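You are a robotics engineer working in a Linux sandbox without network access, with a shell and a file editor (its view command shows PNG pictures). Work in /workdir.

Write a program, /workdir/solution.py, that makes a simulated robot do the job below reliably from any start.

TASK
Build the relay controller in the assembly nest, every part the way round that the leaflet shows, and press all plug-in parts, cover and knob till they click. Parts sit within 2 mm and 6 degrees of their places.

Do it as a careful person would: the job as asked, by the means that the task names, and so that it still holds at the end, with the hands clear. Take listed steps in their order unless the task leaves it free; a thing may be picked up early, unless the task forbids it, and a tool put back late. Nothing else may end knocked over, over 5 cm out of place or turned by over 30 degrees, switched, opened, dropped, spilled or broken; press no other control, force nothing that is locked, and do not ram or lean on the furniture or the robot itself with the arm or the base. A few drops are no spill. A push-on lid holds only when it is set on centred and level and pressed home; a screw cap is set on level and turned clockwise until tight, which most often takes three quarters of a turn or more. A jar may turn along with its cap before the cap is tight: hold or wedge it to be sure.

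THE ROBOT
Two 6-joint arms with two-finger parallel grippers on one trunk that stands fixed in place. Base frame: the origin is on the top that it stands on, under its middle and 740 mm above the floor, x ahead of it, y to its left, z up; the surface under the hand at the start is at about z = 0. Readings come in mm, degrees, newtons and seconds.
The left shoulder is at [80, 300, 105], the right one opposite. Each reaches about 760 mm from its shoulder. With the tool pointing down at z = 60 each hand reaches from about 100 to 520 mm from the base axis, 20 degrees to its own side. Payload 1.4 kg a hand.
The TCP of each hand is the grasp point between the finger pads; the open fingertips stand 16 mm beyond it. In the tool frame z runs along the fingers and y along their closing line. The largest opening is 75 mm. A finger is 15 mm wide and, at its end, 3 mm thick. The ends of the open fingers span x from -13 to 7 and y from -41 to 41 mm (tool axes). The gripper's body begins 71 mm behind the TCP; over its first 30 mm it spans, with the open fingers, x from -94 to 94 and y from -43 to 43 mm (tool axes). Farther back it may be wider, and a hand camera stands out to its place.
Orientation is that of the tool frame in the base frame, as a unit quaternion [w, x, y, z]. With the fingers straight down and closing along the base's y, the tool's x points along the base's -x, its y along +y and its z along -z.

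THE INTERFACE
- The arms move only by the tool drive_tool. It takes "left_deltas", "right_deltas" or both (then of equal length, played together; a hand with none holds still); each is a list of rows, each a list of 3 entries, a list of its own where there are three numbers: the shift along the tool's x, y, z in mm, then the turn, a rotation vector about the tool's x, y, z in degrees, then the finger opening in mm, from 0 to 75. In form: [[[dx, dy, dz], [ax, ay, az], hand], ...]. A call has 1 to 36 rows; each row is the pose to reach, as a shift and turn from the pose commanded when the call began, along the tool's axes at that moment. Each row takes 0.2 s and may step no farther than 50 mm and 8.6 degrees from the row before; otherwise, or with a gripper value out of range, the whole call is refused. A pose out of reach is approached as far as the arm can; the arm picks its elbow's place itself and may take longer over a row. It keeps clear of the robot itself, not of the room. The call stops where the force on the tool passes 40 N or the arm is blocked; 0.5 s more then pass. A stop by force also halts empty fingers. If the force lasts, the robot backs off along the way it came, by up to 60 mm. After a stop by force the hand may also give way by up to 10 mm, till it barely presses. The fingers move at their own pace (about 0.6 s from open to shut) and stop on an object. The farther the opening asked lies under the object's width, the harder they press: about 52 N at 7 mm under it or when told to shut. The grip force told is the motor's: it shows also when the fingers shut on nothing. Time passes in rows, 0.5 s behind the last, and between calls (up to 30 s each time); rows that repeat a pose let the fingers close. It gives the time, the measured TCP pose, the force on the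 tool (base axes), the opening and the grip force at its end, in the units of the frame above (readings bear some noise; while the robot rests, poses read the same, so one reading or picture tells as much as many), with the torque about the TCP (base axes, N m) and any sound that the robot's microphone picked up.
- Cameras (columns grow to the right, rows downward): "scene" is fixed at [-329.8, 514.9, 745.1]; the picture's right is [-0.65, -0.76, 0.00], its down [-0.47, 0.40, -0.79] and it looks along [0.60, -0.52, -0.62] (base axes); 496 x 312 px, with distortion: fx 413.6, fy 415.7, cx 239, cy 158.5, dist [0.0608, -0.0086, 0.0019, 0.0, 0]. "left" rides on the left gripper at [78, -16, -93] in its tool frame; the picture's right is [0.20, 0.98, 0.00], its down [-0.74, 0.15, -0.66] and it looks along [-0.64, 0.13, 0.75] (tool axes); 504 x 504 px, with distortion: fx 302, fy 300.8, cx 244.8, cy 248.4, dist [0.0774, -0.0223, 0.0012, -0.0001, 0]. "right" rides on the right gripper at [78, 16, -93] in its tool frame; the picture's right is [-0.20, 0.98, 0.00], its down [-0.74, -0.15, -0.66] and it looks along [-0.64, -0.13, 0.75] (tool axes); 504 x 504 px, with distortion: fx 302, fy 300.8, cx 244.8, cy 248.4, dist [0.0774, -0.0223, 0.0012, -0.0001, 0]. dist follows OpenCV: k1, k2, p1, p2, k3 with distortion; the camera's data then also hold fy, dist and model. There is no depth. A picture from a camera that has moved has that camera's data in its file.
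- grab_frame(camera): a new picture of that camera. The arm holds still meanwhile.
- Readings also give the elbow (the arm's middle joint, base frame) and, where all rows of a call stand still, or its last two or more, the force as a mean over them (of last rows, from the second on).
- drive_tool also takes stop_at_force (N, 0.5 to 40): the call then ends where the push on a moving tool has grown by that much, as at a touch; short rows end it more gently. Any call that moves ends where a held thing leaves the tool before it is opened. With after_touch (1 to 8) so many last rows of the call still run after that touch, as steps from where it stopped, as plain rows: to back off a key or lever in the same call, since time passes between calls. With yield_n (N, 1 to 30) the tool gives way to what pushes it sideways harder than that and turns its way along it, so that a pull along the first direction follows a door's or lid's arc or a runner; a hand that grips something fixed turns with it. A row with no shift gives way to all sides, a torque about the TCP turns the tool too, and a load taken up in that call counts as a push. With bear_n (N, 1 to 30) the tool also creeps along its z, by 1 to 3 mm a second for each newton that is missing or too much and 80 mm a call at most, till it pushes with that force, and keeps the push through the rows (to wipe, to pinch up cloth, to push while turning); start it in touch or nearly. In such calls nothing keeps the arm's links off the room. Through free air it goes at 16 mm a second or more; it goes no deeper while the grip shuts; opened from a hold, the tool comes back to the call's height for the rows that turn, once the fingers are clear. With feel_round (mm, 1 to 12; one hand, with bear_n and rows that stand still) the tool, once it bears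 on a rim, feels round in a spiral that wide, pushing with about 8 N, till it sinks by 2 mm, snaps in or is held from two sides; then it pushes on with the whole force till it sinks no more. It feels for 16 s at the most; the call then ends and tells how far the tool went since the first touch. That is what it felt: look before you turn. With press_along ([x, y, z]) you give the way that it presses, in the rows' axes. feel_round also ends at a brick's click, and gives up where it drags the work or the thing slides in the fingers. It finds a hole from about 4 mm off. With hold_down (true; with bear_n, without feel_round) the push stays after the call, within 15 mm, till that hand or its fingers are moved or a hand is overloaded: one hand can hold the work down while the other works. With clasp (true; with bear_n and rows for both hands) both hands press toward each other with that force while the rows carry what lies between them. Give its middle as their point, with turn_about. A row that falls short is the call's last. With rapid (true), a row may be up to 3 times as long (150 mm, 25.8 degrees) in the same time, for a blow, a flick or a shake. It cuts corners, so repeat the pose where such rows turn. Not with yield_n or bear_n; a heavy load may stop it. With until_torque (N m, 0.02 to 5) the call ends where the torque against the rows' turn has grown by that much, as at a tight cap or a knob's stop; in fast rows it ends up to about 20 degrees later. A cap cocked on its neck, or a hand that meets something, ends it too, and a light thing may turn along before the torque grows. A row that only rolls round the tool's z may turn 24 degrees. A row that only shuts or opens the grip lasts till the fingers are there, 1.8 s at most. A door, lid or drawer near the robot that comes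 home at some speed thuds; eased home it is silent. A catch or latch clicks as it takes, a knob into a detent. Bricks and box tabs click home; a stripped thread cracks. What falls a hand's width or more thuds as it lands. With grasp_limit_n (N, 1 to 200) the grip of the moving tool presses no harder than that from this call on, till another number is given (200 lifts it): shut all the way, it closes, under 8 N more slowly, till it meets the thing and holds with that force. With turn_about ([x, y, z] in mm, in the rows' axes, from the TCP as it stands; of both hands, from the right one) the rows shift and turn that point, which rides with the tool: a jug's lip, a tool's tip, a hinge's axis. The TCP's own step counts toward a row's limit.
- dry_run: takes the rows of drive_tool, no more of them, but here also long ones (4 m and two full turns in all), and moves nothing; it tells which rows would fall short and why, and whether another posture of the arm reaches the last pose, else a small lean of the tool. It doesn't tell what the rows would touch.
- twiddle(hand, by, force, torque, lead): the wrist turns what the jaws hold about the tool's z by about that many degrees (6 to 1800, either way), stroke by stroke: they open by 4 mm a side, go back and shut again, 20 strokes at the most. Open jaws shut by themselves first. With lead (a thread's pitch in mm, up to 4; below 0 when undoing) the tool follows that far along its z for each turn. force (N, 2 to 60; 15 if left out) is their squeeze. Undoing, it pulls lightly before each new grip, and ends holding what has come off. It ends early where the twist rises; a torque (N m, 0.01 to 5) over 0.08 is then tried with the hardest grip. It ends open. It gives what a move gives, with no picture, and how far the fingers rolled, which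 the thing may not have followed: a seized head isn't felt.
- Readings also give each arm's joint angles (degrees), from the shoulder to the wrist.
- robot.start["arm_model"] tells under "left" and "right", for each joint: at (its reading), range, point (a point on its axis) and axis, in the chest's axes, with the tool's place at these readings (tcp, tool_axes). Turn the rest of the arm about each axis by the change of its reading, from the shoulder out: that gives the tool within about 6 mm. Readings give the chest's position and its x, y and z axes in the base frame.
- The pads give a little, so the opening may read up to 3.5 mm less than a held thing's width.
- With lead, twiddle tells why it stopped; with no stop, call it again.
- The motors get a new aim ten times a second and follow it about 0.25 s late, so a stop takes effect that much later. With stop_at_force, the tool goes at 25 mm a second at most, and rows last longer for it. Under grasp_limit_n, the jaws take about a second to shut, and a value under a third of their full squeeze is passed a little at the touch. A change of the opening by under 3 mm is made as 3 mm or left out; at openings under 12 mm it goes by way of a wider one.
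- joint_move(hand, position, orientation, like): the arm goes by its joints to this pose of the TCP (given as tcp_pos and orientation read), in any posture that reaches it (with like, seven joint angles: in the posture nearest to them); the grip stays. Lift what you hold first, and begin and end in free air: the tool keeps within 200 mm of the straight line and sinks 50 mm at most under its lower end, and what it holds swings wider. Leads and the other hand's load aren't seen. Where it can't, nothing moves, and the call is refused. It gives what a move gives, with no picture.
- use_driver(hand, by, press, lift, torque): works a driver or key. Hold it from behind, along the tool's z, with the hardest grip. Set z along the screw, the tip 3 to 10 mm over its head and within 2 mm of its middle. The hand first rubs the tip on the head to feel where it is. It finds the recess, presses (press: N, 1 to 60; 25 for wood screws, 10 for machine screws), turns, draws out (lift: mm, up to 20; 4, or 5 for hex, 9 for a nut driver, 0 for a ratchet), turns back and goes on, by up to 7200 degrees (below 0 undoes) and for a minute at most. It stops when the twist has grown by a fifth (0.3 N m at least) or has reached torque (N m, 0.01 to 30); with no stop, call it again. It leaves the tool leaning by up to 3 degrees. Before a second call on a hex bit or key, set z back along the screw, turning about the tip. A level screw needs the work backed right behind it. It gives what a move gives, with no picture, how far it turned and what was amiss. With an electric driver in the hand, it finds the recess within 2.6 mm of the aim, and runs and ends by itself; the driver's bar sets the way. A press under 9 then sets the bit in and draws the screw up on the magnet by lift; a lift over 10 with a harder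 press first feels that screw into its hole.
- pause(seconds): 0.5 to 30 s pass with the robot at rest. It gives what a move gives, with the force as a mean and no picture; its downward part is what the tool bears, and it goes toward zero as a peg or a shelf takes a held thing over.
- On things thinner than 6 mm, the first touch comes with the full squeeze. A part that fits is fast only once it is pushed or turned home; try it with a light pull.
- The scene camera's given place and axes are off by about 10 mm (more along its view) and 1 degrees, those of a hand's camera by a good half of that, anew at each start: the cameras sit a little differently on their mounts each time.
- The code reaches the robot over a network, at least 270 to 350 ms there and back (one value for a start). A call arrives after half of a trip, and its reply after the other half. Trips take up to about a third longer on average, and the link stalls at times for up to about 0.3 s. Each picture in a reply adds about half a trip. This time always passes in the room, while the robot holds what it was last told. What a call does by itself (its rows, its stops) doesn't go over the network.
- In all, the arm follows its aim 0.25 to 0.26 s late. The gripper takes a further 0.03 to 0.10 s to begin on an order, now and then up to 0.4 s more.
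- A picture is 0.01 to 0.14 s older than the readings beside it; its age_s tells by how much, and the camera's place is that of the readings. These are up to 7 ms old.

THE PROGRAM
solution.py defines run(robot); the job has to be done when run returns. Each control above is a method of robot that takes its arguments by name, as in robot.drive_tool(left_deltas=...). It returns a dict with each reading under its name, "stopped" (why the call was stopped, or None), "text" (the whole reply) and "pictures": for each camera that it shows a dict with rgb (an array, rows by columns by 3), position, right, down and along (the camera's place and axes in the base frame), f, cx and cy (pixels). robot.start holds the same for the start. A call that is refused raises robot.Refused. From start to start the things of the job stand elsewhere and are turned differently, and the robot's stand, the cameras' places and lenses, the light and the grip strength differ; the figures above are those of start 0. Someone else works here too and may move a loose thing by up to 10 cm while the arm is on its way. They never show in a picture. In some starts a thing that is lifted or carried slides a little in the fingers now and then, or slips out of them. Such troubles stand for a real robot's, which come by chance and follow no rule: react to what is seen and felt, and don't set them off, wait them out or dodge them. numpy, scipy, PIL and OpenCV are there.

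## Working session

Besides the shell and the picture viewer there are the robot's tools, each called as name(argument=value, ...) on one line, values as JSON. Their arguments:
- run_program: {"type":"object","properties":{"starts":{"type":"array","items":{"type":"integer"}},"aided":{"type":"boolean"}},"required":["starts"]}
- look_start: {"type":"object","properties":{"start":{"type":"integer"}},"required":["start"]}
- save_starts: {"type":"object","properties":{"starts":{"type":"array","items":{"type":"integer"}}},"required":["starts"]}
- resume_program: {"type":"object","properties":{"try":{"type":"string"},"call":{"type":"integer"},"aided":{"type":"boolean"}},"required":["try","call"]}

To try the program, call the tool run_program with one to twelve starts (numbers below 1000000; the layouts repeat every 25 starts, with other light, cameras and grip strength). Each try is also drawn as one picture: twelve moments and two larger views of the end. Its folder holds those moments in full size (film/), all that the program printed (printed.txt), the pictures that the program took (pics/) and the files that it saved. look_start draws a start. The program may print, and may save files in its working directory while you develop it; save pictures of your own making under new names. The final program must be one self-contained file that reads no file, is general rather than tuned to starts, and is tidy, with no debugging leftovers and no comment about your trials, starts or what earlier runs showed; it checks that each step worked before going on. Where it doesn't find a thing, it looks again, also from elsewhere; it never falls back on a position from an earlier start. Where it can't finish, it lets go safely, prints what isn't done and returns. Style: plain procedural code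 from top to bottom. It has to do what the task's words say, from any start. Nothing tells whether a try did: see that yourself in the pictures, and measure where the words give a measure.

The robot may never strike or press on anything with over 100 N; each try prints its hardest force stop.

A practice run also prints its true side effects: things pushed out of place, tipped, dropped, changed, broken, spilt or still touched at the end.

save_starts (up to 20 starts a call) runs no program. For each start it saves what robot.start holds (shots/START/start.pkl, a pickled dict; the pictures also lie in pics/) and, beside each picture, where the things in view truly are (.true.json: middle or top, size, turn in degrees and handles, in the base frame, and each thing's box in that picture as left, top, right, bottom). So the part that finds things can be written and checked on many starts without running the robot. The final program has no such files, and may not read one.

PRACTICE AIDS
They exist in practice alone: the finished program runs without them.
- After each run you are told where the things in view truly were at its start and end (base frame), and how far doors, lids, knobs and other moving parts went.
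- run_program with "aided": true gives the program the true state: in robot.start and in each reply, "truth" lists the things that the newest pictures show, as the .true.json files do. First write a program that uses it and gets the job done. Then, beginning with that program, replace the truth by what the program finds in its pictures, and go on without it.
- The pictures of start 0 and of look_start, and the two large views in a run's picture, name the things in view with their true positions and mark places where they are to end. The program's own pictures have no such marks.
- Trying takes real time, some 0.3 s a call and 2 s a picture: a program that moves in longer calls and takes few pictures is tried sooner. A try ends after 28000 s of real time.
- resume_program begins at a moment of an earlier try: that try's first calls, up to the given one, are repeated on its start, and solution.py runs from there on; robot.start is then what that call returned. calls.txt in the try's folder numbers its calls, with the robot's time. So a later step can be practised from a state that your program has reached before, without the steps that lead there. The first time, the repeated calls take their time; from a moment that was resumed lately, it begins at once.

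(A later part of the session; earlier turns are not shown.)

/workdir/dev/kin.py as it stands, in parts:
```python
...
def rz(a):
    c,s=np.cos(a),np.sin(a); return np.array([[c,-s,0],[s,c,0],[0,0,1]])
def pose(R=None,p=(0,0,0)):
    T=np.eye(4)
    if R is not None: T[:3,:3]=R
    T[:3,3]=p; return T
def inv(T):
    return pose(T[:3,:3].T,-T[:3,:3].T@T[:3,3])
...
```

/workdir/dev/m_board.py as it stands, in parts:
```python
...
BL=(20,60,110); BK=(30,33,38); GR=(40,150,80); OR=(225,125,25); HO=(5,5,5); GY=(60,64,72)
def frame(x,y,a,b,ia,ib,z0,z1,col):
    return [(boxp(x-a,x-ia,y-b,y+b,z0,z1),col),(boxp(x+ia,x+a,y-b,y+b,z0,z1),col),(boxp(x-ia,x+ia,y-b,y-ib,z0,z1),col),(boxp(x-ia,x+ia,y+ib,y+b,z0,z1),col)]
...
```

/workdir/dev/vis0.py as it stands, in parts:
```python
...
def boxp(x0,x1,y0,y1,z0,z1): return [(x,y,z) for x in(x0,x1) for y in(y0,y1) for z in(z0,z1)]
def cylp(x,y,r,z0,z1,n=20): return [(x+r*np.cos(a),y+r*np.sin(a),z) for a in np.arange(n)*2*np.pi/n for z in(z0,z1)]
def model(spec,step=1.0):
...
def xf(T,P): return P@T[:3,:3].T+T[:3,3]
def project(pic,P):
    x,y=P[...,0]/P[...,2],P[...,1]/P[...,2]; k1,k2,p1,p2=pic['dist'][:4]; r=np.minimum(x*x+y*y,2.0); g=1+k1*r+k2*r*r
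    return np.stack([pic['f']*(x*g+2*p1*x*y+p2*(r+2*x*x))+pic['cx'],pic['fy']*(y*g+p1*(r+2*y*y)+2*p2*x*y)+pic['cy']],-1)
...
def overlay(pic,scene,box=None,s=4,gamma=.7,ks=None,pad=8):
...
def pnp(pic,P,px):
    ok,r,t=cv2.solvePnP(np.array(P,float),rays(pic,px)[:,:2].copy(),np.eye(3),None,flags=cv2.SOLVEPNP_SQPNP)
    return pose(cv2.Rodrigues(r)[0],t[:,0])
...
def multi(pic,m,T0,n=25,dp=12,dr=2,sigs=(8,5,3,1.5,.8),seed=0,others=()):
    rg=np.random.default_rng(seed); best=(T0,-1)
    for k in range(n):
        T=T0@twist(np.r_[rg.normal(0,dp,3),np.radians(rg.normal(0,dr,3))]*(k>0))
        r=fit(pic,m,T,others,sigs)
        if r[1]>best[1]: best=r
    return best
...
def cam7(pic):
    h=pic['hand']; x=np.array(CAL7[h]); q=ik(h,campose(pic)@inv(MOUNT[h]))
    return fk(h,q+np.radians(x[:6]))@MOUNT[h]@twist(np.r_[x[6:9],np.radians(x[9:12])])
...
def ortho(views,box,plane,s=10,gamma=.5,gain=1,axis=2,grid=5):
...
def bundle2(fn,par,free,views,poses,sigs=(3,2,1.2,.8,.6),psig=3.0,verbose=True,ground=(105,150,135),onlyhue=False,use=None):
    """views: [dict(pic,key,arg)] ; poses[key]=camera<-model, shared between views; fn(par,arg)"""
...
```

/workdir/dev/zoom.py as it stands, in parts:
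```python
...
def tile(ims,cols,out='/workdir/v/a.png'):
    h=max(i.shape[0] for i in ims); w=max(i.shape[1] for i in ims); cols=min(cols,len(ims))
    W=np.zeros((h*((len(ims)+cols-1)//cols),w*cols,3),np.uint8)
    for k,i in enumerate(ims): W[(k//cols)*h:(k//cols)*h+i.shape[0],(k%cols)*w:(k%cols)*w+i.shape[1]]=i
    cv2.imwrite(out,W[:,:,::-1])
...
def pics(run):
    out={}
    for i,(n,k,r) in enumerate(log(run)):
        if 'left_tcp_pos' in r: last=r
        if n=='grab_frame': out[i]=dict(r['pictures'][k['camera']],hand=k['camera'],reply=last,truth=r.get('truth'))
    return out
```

View /workdir/v/a.png

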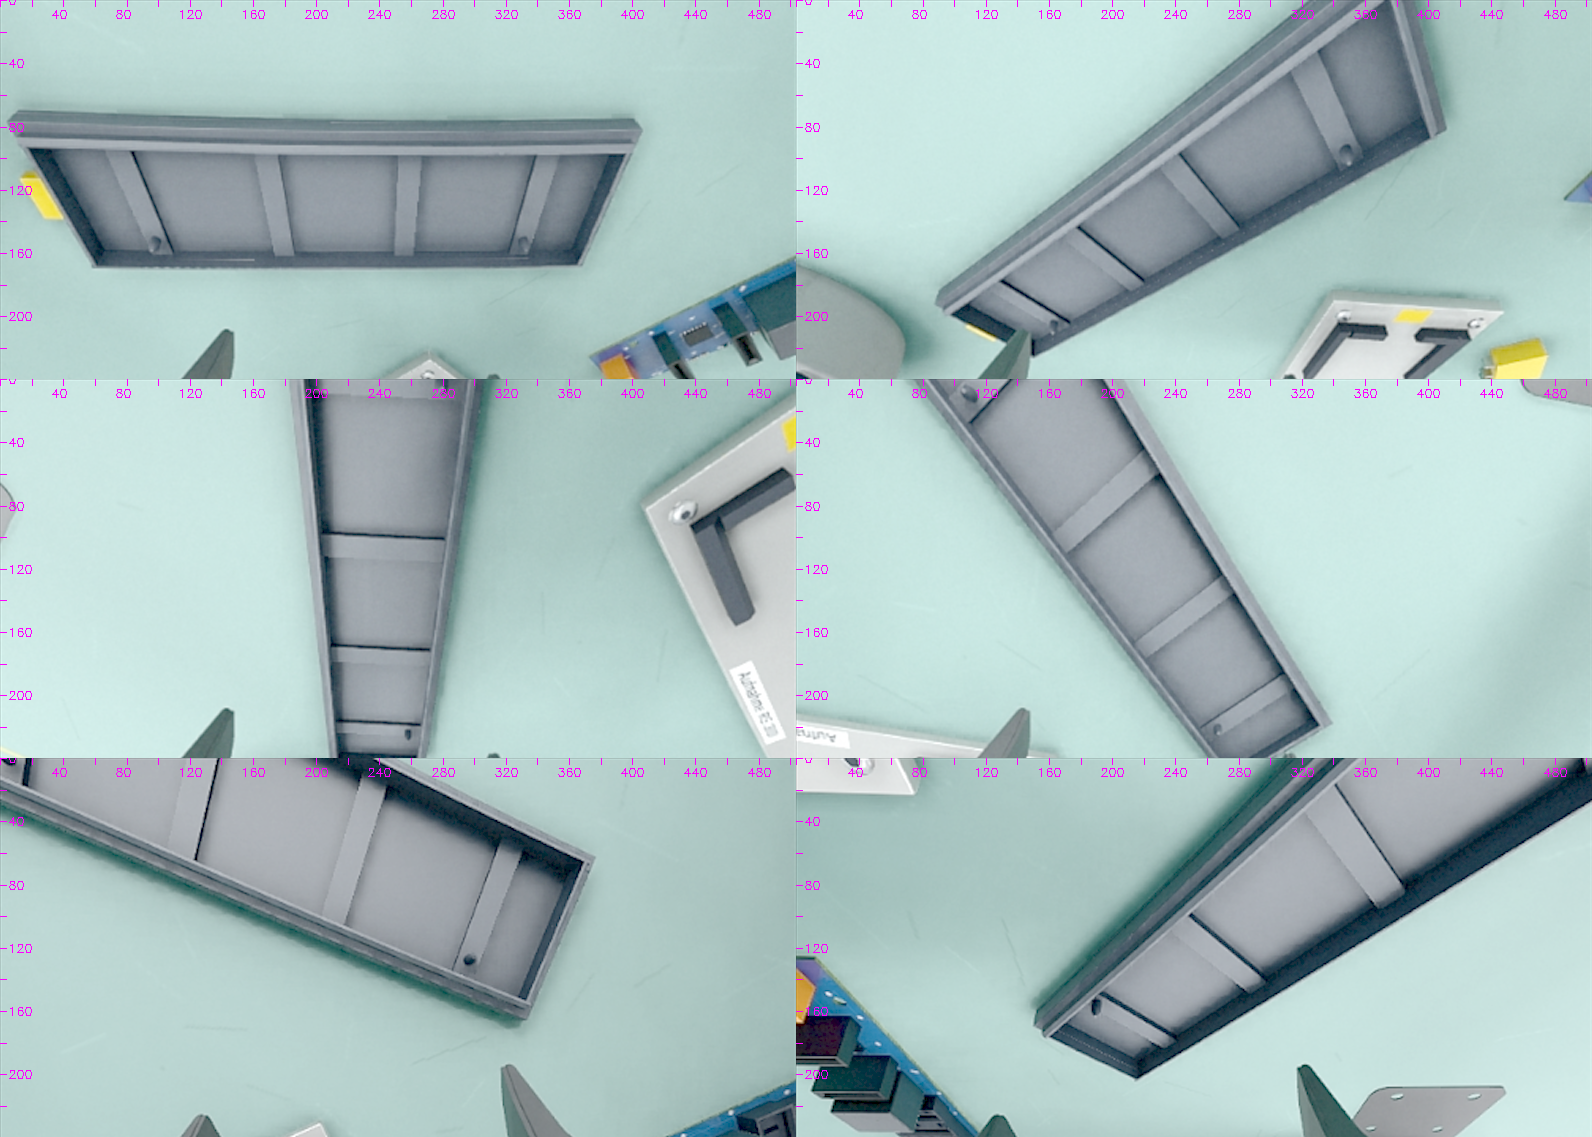

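View /workdir/v/b.png

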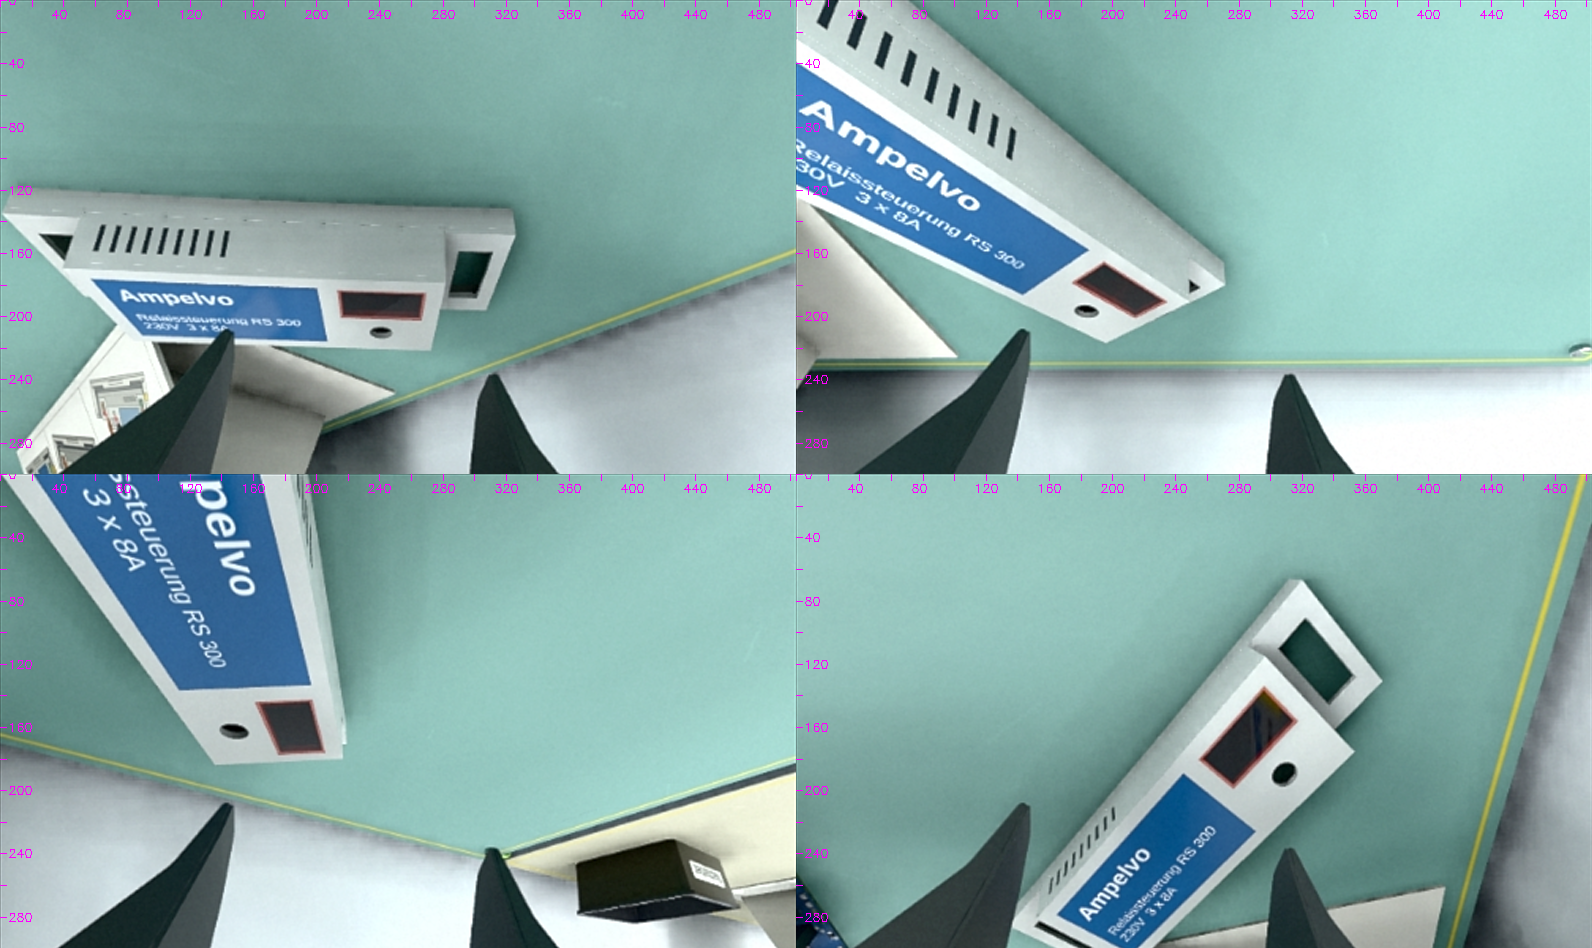

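```bash
cd /workdir/dev; cat > /tmp/a.py <<'E'
import sys; sys.path.insert(0,'/workdir/dev')
from vis0 import *; from zoom import *; import pickle
np.set_printoptions(precision=2,suppress=True,linewidth=200)
P=pics(7); P8=pics(8)
z=lambda p,o:(np.array(p)-np.array(o))/1.58-.5
def go(i,X,u,o):
    T=pnp(P[i],np.array(X,float),z(u,o)); print(i,np.abs(project(P[i],xf(T,np.array(X,float)))-z(u,o)).max(),(cam7(P[i])@T)[:3].ravel()); return T
# cover: bottom z=0, top 39
T201=go(201,[(102,28,0),(-102,28,0),(76,28,39),(76,-28,39),(-76,28,39)],[(512,209),(14,186),(442,282),(431,350),(64,266)],(0,0))
T185=go(185,[(102,28,0),(-102,28,0),(99,-25,14),(-99,-25,14)],[(635,119),(18,110),(582,265),(92,267)],(0,0))
pickle.dump((T201,T185),open('/tmp/t.pkl','wb'))
ims=[ortho([(P[201],T201)],(-110,110,-32,32),39,7,.9),ortho([(P[201],T201)],(-110,110,-4,44),28,7,.9,axis=1),ortho([(P[185],T185)],(-115,105,-32,32),4,7,.45)]
cv2.imwrite('/workdir/v/a.png',np.vstack(ims)[...,::-1])
E
python3 /tmp/a.py && echo ok
```

```text
201 4.006398790007729 [  0.75  -0.66   0.   546.67   0.66   0.75  -0.05 214.94   0.03   0.04   1.    -7.23]
185 1.889203816519725 [  0.71  -0.7    0.03 162.41   0.7    0.71  -0.01  83.49  -0.02   0.03   1.     3.26]
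ok
```

View /workdir/v/a.png

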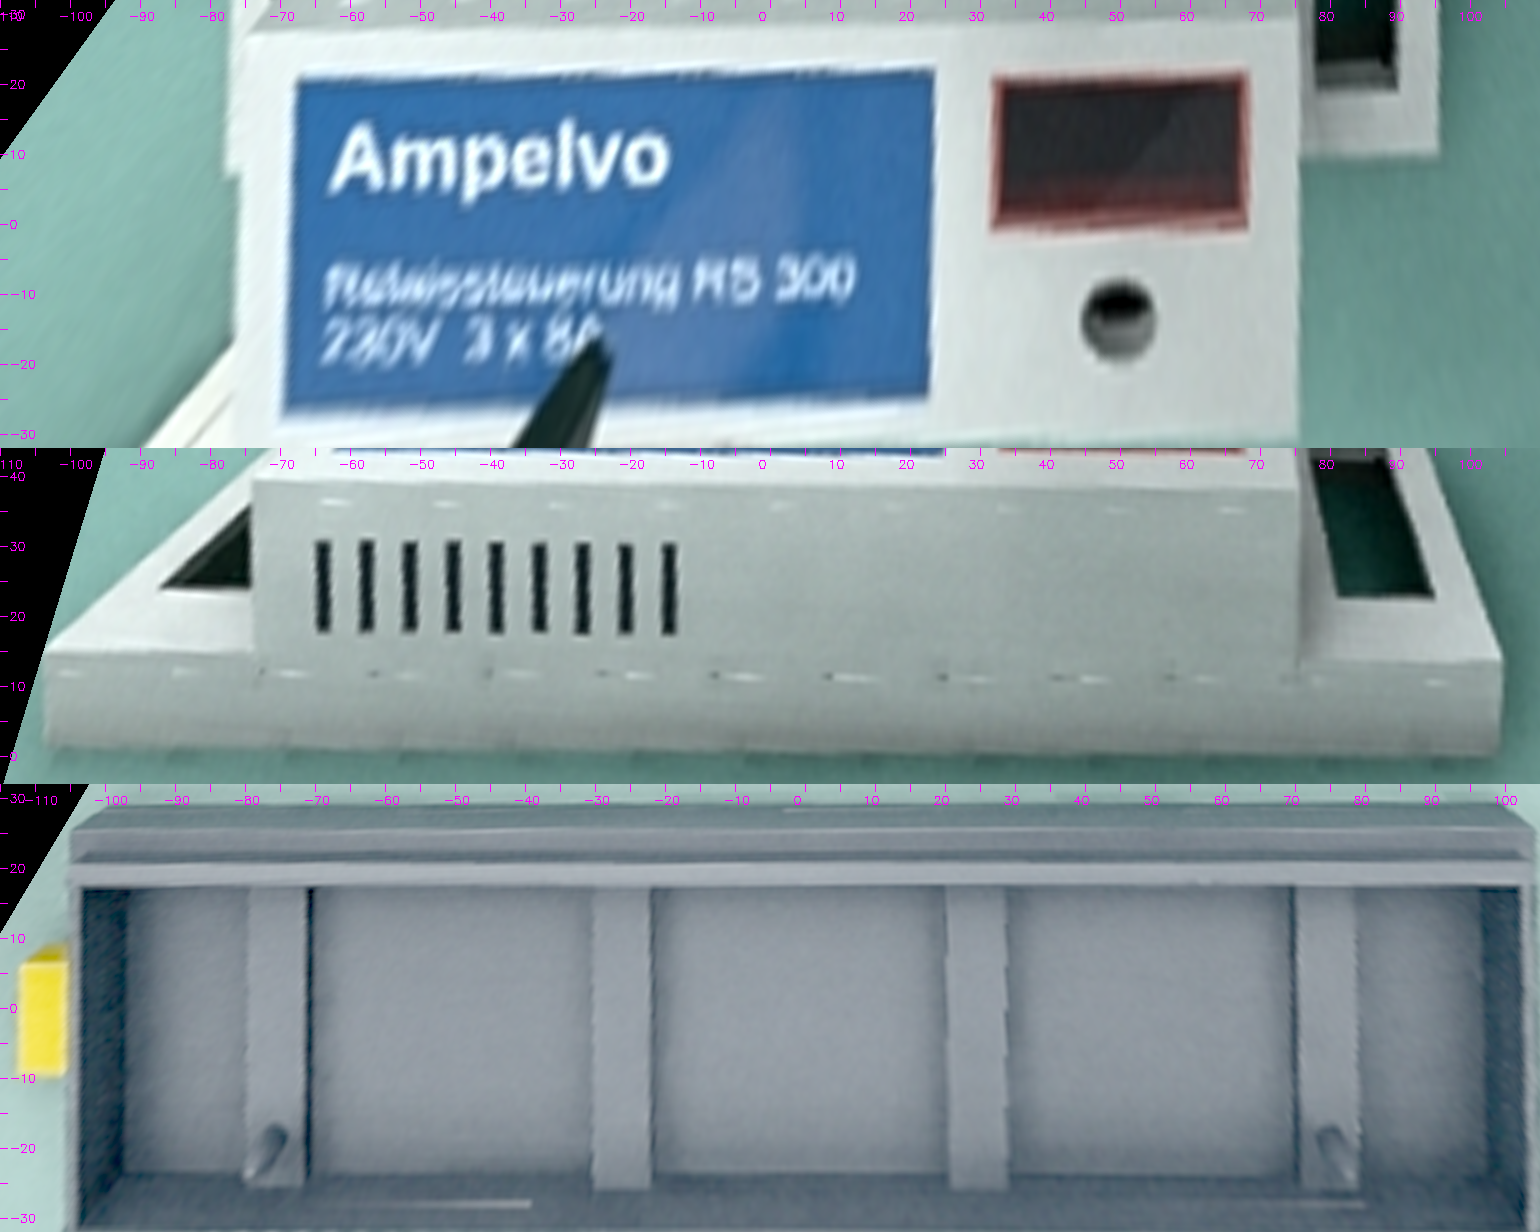

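```bash
cd /workdir/dev; cat > m_big.py <<'E'
from vis0 import *
from m_board import frame
PALE=(195,198,196); DG=(60,65,75)
def cover(p,arg=None):
    S=[(boxp(-p['L'],p['L'],-p['W'],p['W'],0,p['h']),PALE),(boxp(-p['m0'],p['m1'],-p['W'],p['W'],0,p['H']),PALE)]
    top=lambda x0,x1,y0,y1,z,c:(boxp(x0,x1,y0,y1,z-.1,z+.05),c)
    S+=[top(p['l0'],p['l1'],p['l2'],p['l3'],p['H'],(35,90,160)),top(p['w0'],p['w1'],p['w2'],p['w3'],p['H'],(70,45,50)),(cylp(p['hx'],p['hy'],p['hr'],p['H']-.1,p['H']+.05,16),(40,45,45))]
    S+=[top(p['o0'],p['o1'],-p['ob'],p['ob'],p['h'],(30,45,40)),top(-p['o1'],-p['o0'],-p['gb'],p['gb'],p['h'],(30,45,40))]
    S+=[(boxp(p['v0']+k*p['vp']-p['va'],p['v0']+k*p['vp']+p['va'],-p['W']-.05,p['W']+.05,p['z0'],p['z1']),(25,32,35)) for k in range(9)]
    return S
CP=dict(L=102,W=28,h=13.5,H=39,m0=74,m1=74,l0=-67,l1=22,l2=-22,l3=22,w0=31,w1=66,w2=1.5,w3=21,hx=48.5,hy=-12,hr=5,o0=81,o1=95,ob=14,gb=17.5,v0=-64,vp=6.2,va=1,z0=18,z1=30)
def base(p,arg=None):
    L,W=p['L'],p['W']; S=[(boxp(-L,L,-W,W,0,p['f']),DG)]+frame(0,0,L,W,L-p['i'],W-p['i'],0,p['h'],DG)
    prof=[(p['o'],p['h']),(p['o'],p['c']),(p['t'],p['H']),(p['i'],p['H']),(p['i'],p['h'])]
    for s in(-1,1):
        S.append(([(x*(L-p['o']),s*(W-d),z) for x in(-1,1) for d,z in prof],DG)); S.append(([(s*(L-d),y*(W-p['i']),z) for y in(-1,1) for d,z in prof],DG))
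    S+=[(boxp(x-p['ra'],x+p['ra'],-W+p['i']-.1,W-p['i']+.1,1,p['rz']),DG) for x in(-p['r1'],-p['r0'],p['r0'],p['r1'])]
    S+=[(cylp(s*p['r1'],p['py'],p['pr'],1,p['pz'],8)+[(s*p['r1'],p['py'],p['pt'])],(50,55,65)) for s in(-1,1)]
    S.append((boxp(-p['tx'],-L,-p['tb'],p['tb'],p['t0'],p['t1']),(225,195,20)))
    return S
AP=dict(L=102,W=28,f=2,h=8,i=5,o=2.6,c=11.5,t=4.3,H=14,ra=4,rz=4,r0=25,r1=75,py=-17,pr=2,pz=8,pt=11,tx=111,tb=8,t0=1,t1=6)
if __name__=='__main__':
    from zoom import *; import pickle
    np.set_printoptions(precision=2,suppress=True,linewidth=200)
    P=pics(7); P8=pics(8); T201,T185=pickle.load(open('/tmp/t.pkl','rb')); out={}; ims=[]
    for name,fn,par,W,pp,fixed in (('cover',cover,CP,pose(rz(np.radians(41)),(552,211,0)),[P[i] for i in(201,205,209,213)],('L',)),
        ('base',base,AP,pose(rz(np.radians(46)),(167,86,0)),[P[i] for i in(185,189,193,197,128,132,136)]+[P8[i] for i in(172,176,180,184)],('L',))):
        m=model(fn(par)); V=[]; poses={}
        for i,p in enumerate(pp):
            poses[i],q=multi(p,m,inv(cam7(p))@W,20,4,1); V.append(dict(pic=p,key=i))
        par=bundle2(fn,par,[k for k in par if k not in fixed],V,poses,psig=2,sigs=(3,2,1.5,1.2,.8,.6),ground=(130,180,165)); out[name]=(par,poses)
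        ims+=[overlay(v['pic'],[(model(fn(par)),poses[v['key']])],s=790,gamma=.9 if name=='cover' else .5) for v in ([V[0],V[3]] if name=='cover' else [V[0],V[7],V[8],V[5]])]
    ims=[i[:520] for i in ims]
    pickle.dump(out,open('big.pkl','wb')); tile(ims,2)
E
python3 m_big.py
```

```text
W=27.98(0.04) h=13.75(0.09) H=38.29(0.07) m0=72.90(0.14) m1=73.13(0.10) l0=-65.82(0.14) l1=22.10(0.12) l2=-22.00(0.05) l3=21.88(0.05) w0=30.32(0.13) w1=66.20(0.11) w2=0.63(0.06) w3=20.58(0.06) hx=48.03(0.17) hy=-12.05(0.18) hr=5.31(0.12) o0=80.62(0.08) o1=95.23(0.07) ob=17.24(0.08) gb=17.29(0.18) v0=-62.78(0.16) vp=5.99(0.01) va=0.97(0.02) z0=16.80(0.15) z1=29.73(0.14)
q [[0.87, 0.89, 0.88, 0.89], [0.16, 0.14, 0.16, 0.14]]
W=27.97(0.01) f=1.74(1.98) h=7.98(0.03) i=5.05(0.01) o=5.07(0.02) c=12.72(0.27) t=5.07(0.01) H=13.18(0.03) ra=3.99(0.01) rz=4.62(0.05) r0=25.08(0.02) r1=74.19(0.02) py=-15.98(0.06) pr=2.06(0.05) pz=9.39(0.14) pt=11.76(0.39) tx=110.55(0.24) tb=7.74(0.16) t0=0.26(0.54) t1=5.31(0.25)
q [[0.84, 0.84, 0.84, 0.88, 0.87, 0.85, 0.6, 0.87, 0.72, 0.85, 0.87], [0.26, 0.24, 0.31, 0.17, 0.2, 0.25, 0.31, 0.22, 0.27, 0.19, 0.22]]
```

View /workdir/v/a.png

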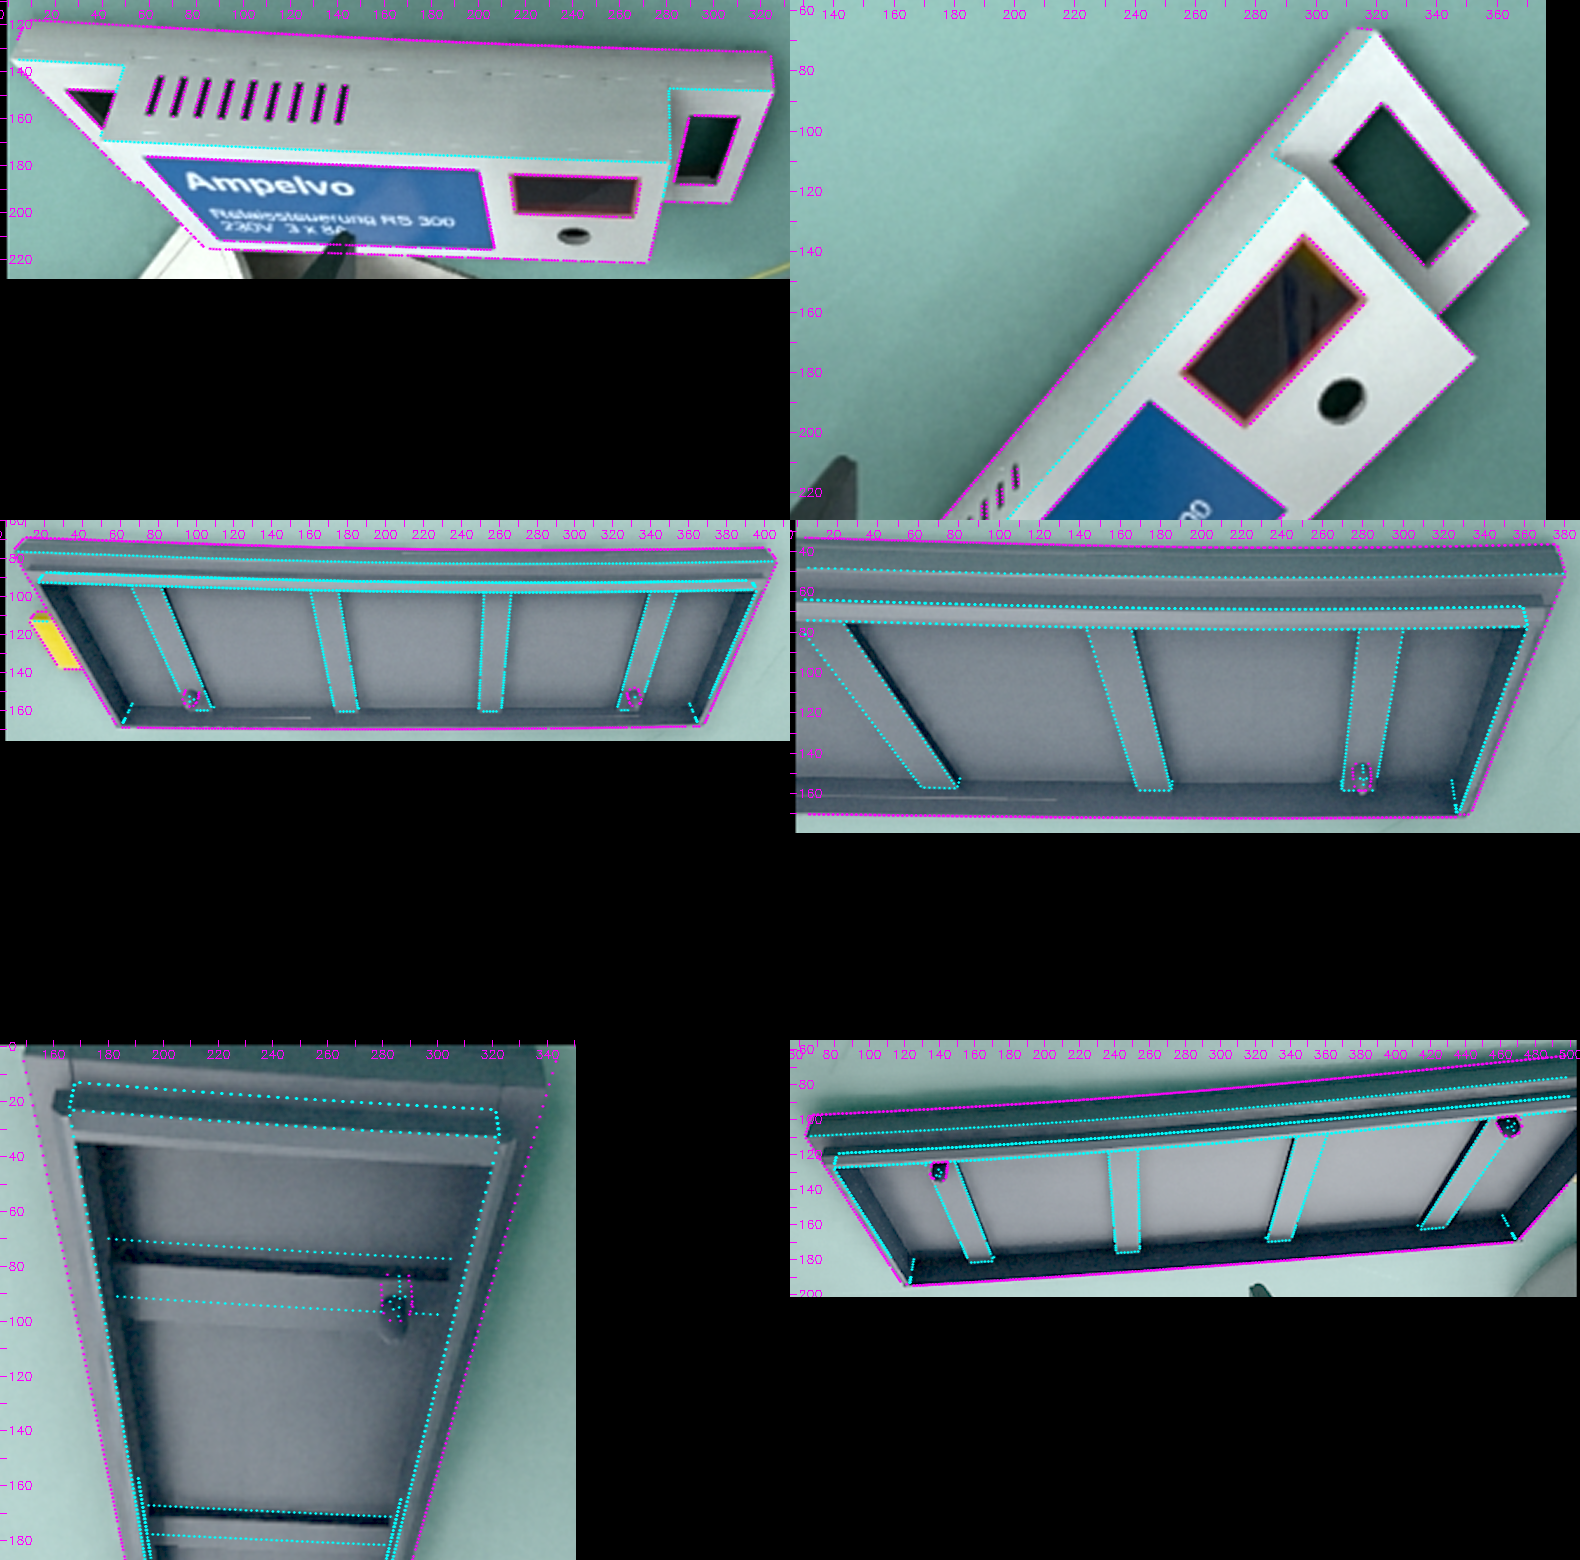

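```bash
cd /workdir/dev; cat > /tmp/a.py <<'E'
import sys; sys.path.insert(0,'/workdir/dev')
from m_big import *; from zoom import *; import pickle
from m_board import *
np.set_printoptions(precision=2,suppress=True,linewidth=200)
P=pics(7); P8=pics(8); out=pickle.load(open('big.pkl','rb')); par,poses=out['base']
pp=[P[i] for i in(185,189,193,197,128,132,136)]+[P8[i] for i in(172,176,180,184)]
par.update(o=3.1,c=10.8,t=4.6,H=13.4,f=2,i=5); m=model(base(par)); V=[]
for i,p in enumerate(pp):
    if i in(6,8): poses[i],q=multi(p,m,poses[i],40,3,.7,sigs=(3,1.5,.8)); print(q)
    V.append(dict(pic=p,key=i))
par=bundle2(base,par,[k for k in par if k not in('L','f','t0')],V,poses,psig=.5,sigs=(1.2,.8,.6,.6),ground=(130,180,165)); out['base']=(par,poses)
ims=[overlay(v['pic'],[(model(base(par)),poses[v['key']])],box=np.array(b),s=4,gamma=.5) for v,b in ((V[7],[190,25,390,145]),(V[8],[145,0,345,120]))]
B=pickle.load(open('board.pkl','rb')); print(type(B),[type(b) for b in B]); print(B[0])
pickle.dump(out,open('big.pkl','wb')); tile(ims,2)
E
python3 /tmp/a.py && echo ok
```

```text
0.6835641405665686
0.7596442118198768
W=27.97(0.02) h=8.12(0.03) i=5.02(0.01) o=2.93(0.01) c=11.75(0.03) t=5.04(0.01) H=13.23(0.04) ra=4.04(0.01) rz=5.22(0.05) r0=25.01(0.02) r1=74.00(0.02) py=-16.04(0.05) pr=2.02(0.04) pz=9.58(0.14) pt=12.03(0.25) tx=110.65(0.19) tb=7.71(0.13) t1=5.42(0.21)
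q [[0.85, 0.84, 0.85, 0.88, 0.86, 0.85, 0.6, 0.87, 0.76, 0.86, 0.86], [0.21, 0.23, 0.3, 0.16, 0.17, 0.21, 0.32, 0.19, 0.21, 0.2, 0.2]]
<class 'tuple'> [<class 'dict'>, <class 'list'>]
{'t': 1.6, 'W': np.float64(22.0156369506516), 'gx': np.float64(-87.8520018627525), 'gy': np.float64(-0.08328575578859676), 'ox': np.float64(87.6635200794371), 'oy': np.float64(-0.0777703207299847), 'ha': np.float64(6.040407931091607), 'hia': np.float64(3.413334483492958), 'gb': np.float64(15.936243548142773), 'ob': np.float64(12.46020532732727), 'hz': np.float64(18.076875855691387), 'gd': np.float64(5.22061799968915), 'od': np.float64(-2.1430875057233814), 'hd': np.float64(1.2238569717217802), 'rx': np.float64(-58.508312935377496), 'rp': np.float64(18.097749529468402), 'ra': np.float64(9.080604787235067), 'rb': np.float64(17.214393207126072), 'ry': np.float64(0.0011315927547212836), 'rf': np.float64(7.859388416031321), 'rz': np.float64(11.422332332600066), 'rw': np.float64(0.01767726239880161), 'sa': np.float64(4.635436017533216), 'sb': np.float64(1.1908014459362943), 's1': np.float64(-9.934775171028516), 's2': np.float64(3.029169851604354), 's3': np.float64(9.983890139566798), 'fx': np.float64(-7.415900089584692), 'fy': np.float64(0.23955613589840122), 'fa': np.float64(5.965968628403021), 'fb': np.float64(18.944712871110706), 'ff': np.float64(8.154169284294948), 'fz': np.float64(10.647243921973176), 'fsa': np.float64(3.7826071810723807), 'f1': np.float64(-10.07376017843605), 'f2': np.float64(9.83235802520908), 'tx': np.float64(14.220102412396393), 'ty': 0, 'ta': np.float64(10.735475205608232), 'tb': np.float64(13.635120287534143), 'tz': 26.6, 'd1': np.float64(33.692580604536225), 'd2': np.float64(61.65452026864554), 'dy1': np.float64(0.0020536557290280547), 'dy2': np.float64(-0.004190613626353482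), 'da': np.float64(3.4885478976351756), 'db1': np.float64(14.9561644922228), 'db2': np.float64(14.97105033404036), 'dz': np.float64(21.981303293014143)}
ok
```

View /workdir/v/a.png

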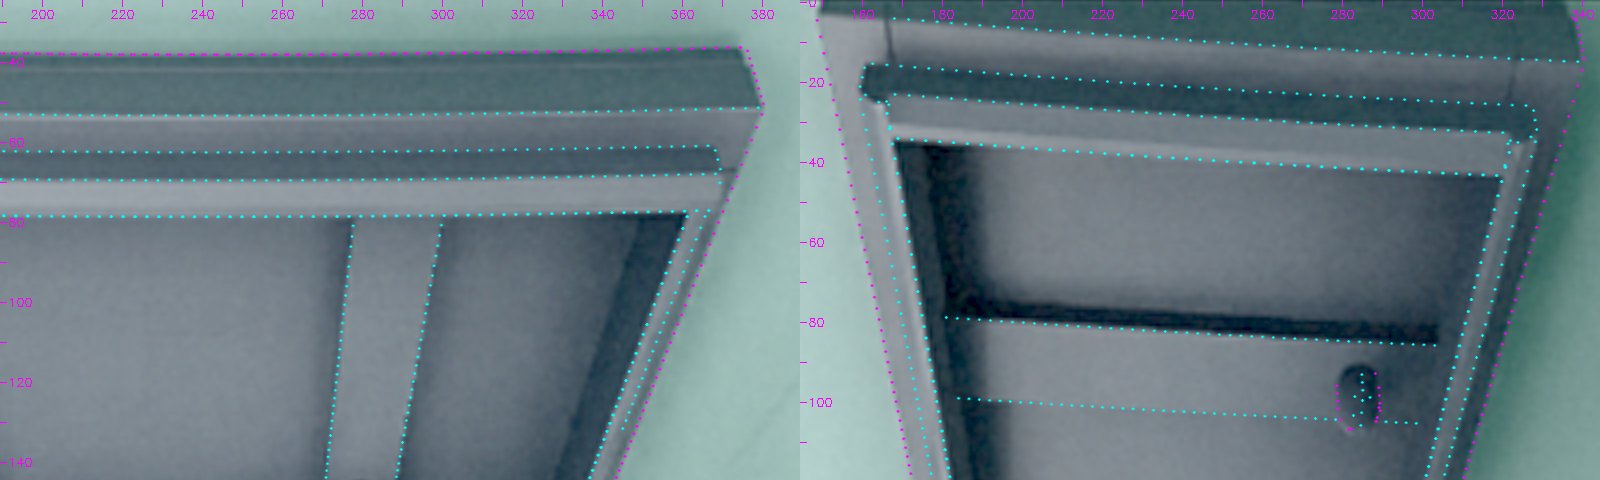

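```bash
cd /workdir/dev; cat > m_board2.py <<'E'
from vis0 import *
from m_board import frame,BL,BK,GR,OR,HO
def rim(x,a,b,w,z0,z1,col):
    S=[]
    for s in(-1,1):
        S.append(([(x+s*(a-d),y,z) for y in(-b,b) for d,z in((0,z0),(w,z0),(w,z1-w),(.3,z1),(0,z1))],col))
        S.append(([(x+u,s*(b-d),z) for u in(-a,a) for d,z in((0,z0),(w,z0),(w,z1-w),(.3,z1),(0,z1))],col))
    return S
def board(p,arg=None):
    t=p['t']; S=[(boxp(-96,96,-p['W'],p['W'],t-.1,t),BL)]
    for k,c in(('g',GR),('o',OR)):
        S.append((boxp(p[k+'x']-p['ha'],p[k+'x']+p['ha'],-p[k+'b'],p[k+'b'],t,p['hz']),c))
    for k in range(3):
        x=p['rx']+k*p['rp']; S.append((boxp(x-p['ra'],x+p['ra'],-p['rb'],p['rb'],t,p['rf']),BK))
        S+=rim(x,p['ra'],p['rb'],2.2,p['rf'],p['rz'],BK)
        for y in('s1','s2','s3'): S.append((boxp(x-p['sa'],x+p['sa'],p[y]-p['sb'],p[y]+p['sb'],t,p['rf']+.05),HO))
    x=p['fx']; S.append((boxp(x-p['fa'],x+p['fa'],-p['fb'],p['fb'],t,p['rf']),BK))
    S+=rim(x,p['fa'],p['fb'],2.2,p['rf'],p['rz'],BK)
    for y in(-1,1): S.append((boxp(x-p['fsa'],x+p['fsa'],y*p['f2']-p['sb'],y*p['f2']+p['sb'],t,p['rf']+.05),HO))
    S.append((boxp(p['tx']-p['ta'],p['tx']+p['ta'],-p['tb'],p['tb'],t,p['tz']),(40,44,50)))
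    for k in'12': S.append((boxp(p['d'+k]-p['da'],p['d'+k]+p['da'],-p['db'],p['db'],t,p['dz']),BK))
    return S
BP=dict(t=1.6,W=22,gx=-88,ox=88,ha=6,gb=16,ob=12.5,hz=18,rx=-59,rp=18,ra=9,rb=17.2,rf=8,rz=11.4,sa=4,sb=1.2,s1=-10,s2=3,s3=10,fx=-6.5,fa=7.3,fb=18.8,fsa=3.3,f2=10,tx=14.3,ta=10.7,tb=13.6,tz=26.6,d1=34,d2=62,da=3.5,db=15,dz=22)
if __name__=='__main__':
    from zoom import *; import pickle
    np.set_printoptions(precision=2,suppress=True,linewidth=200)
    P=pics(7); B=pickle.load(open('board.pkl','rb'))[1]; print(B[0] if not isinstance(B[0],dict) else B[0].keys())
    ids=[116,120,124,141,145,149,153,157,161,165,169,173,177,181]; m=model(board(BP)); V=[]; poses={}
    for i in ids:
        T,q=multi(P[i],m,inv(cam7(P[i]))@pose(rz(-np.pi/2),(350,210,0)),25,4,1)
        if q>.55: poses[i]=T; V.append(dict(pic=P[i],key=i))
    par=bundle2(board,BP,[k for k in BP if k not in('t',)],V,poses,psig=.5,sigs=(1.2,.8,.6,.6),ground=(130,180,165)); print(list(poses))
    pickle.dump((par,poses),open('board2.pkl','wb'))
    top=[i for i in poses if abs(inv(poses[i])[1,3])<60 and inv(poses[i])[2,3]>120]; print(top)
    ims=[ortho([(P[i],poses[i]) for i in top],(-100,100,-24,24),z,8,.45) for z in(1.6,8,18)]
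    ims.append(np.hstack([overlay(P[i],[(model(board(par)),poses[i])],box=np.array([50,10,450,210]),s=2,gamma=.5) for i in (145,169)]))
    cv2.imwrite('/workdir/v/a.png',np.vstack(ims)[...,::-1])
E
python3 m_board2.py | cut -c1-900
```

```text
(116, array([[ -0.2 ,  -0.98,   0.02,   3.2 ],
       [ -0.27,   0.07,   0.96, -39.09],
       [ -0.94,   0.18,  -0.28, 156.86],
       [  0.  ,   0.  ,   0.  ,   1.  ]]))
W=21.99(0.01) gx=-87.94(0.05) ox=87.58(0.03) ha=6.01(0.01) gb=16.00(0.03) ob=12.48(0.02) hz=17.93(0.02) rx=-58.46(0.05) rp=18.01(0.01) ra=9.21(0.01) rb=17.27(0.01) rf=8.05(0.02) rz=11.32(0.02) sa=4.63(0.03) sb=1.19(0.01) s1=-10.01(0.02) s2=2.93(0.02) s3=9.89(0.02) fx=-6.55(0.04) fa=7.27(0.02) fb=18.77(0.02) fsa=2.97(0.05) f2=9.97(0.03) tx=14.18(0.04) ta=10.79(0.02) tb=13.68(0.02) tz=26.25(0.03) d1=33.69(0.04) d2=61.67(0.03) da=3.50(0.01) db=14.95(0.02) dz=21.88(0.03)
q [[0.71, 0.72, 0.71, 0.75, 0.74, 0.71, 0.72, 0.52, 0.71, 0.76, 0.77, 0.77, 0.78, 0.72], [0.26, 0.25, 0.32, 0.32, 0.29, 0.28, 0.32, 0.28, 0.29, 0.28, 0.32, 0.3, 0.3, 0.32]]
[116, 120, 124, 141, 145, 149, 153, 157, 161, 165, 169, 173, 177, 181]
[124, 149, 161]
```

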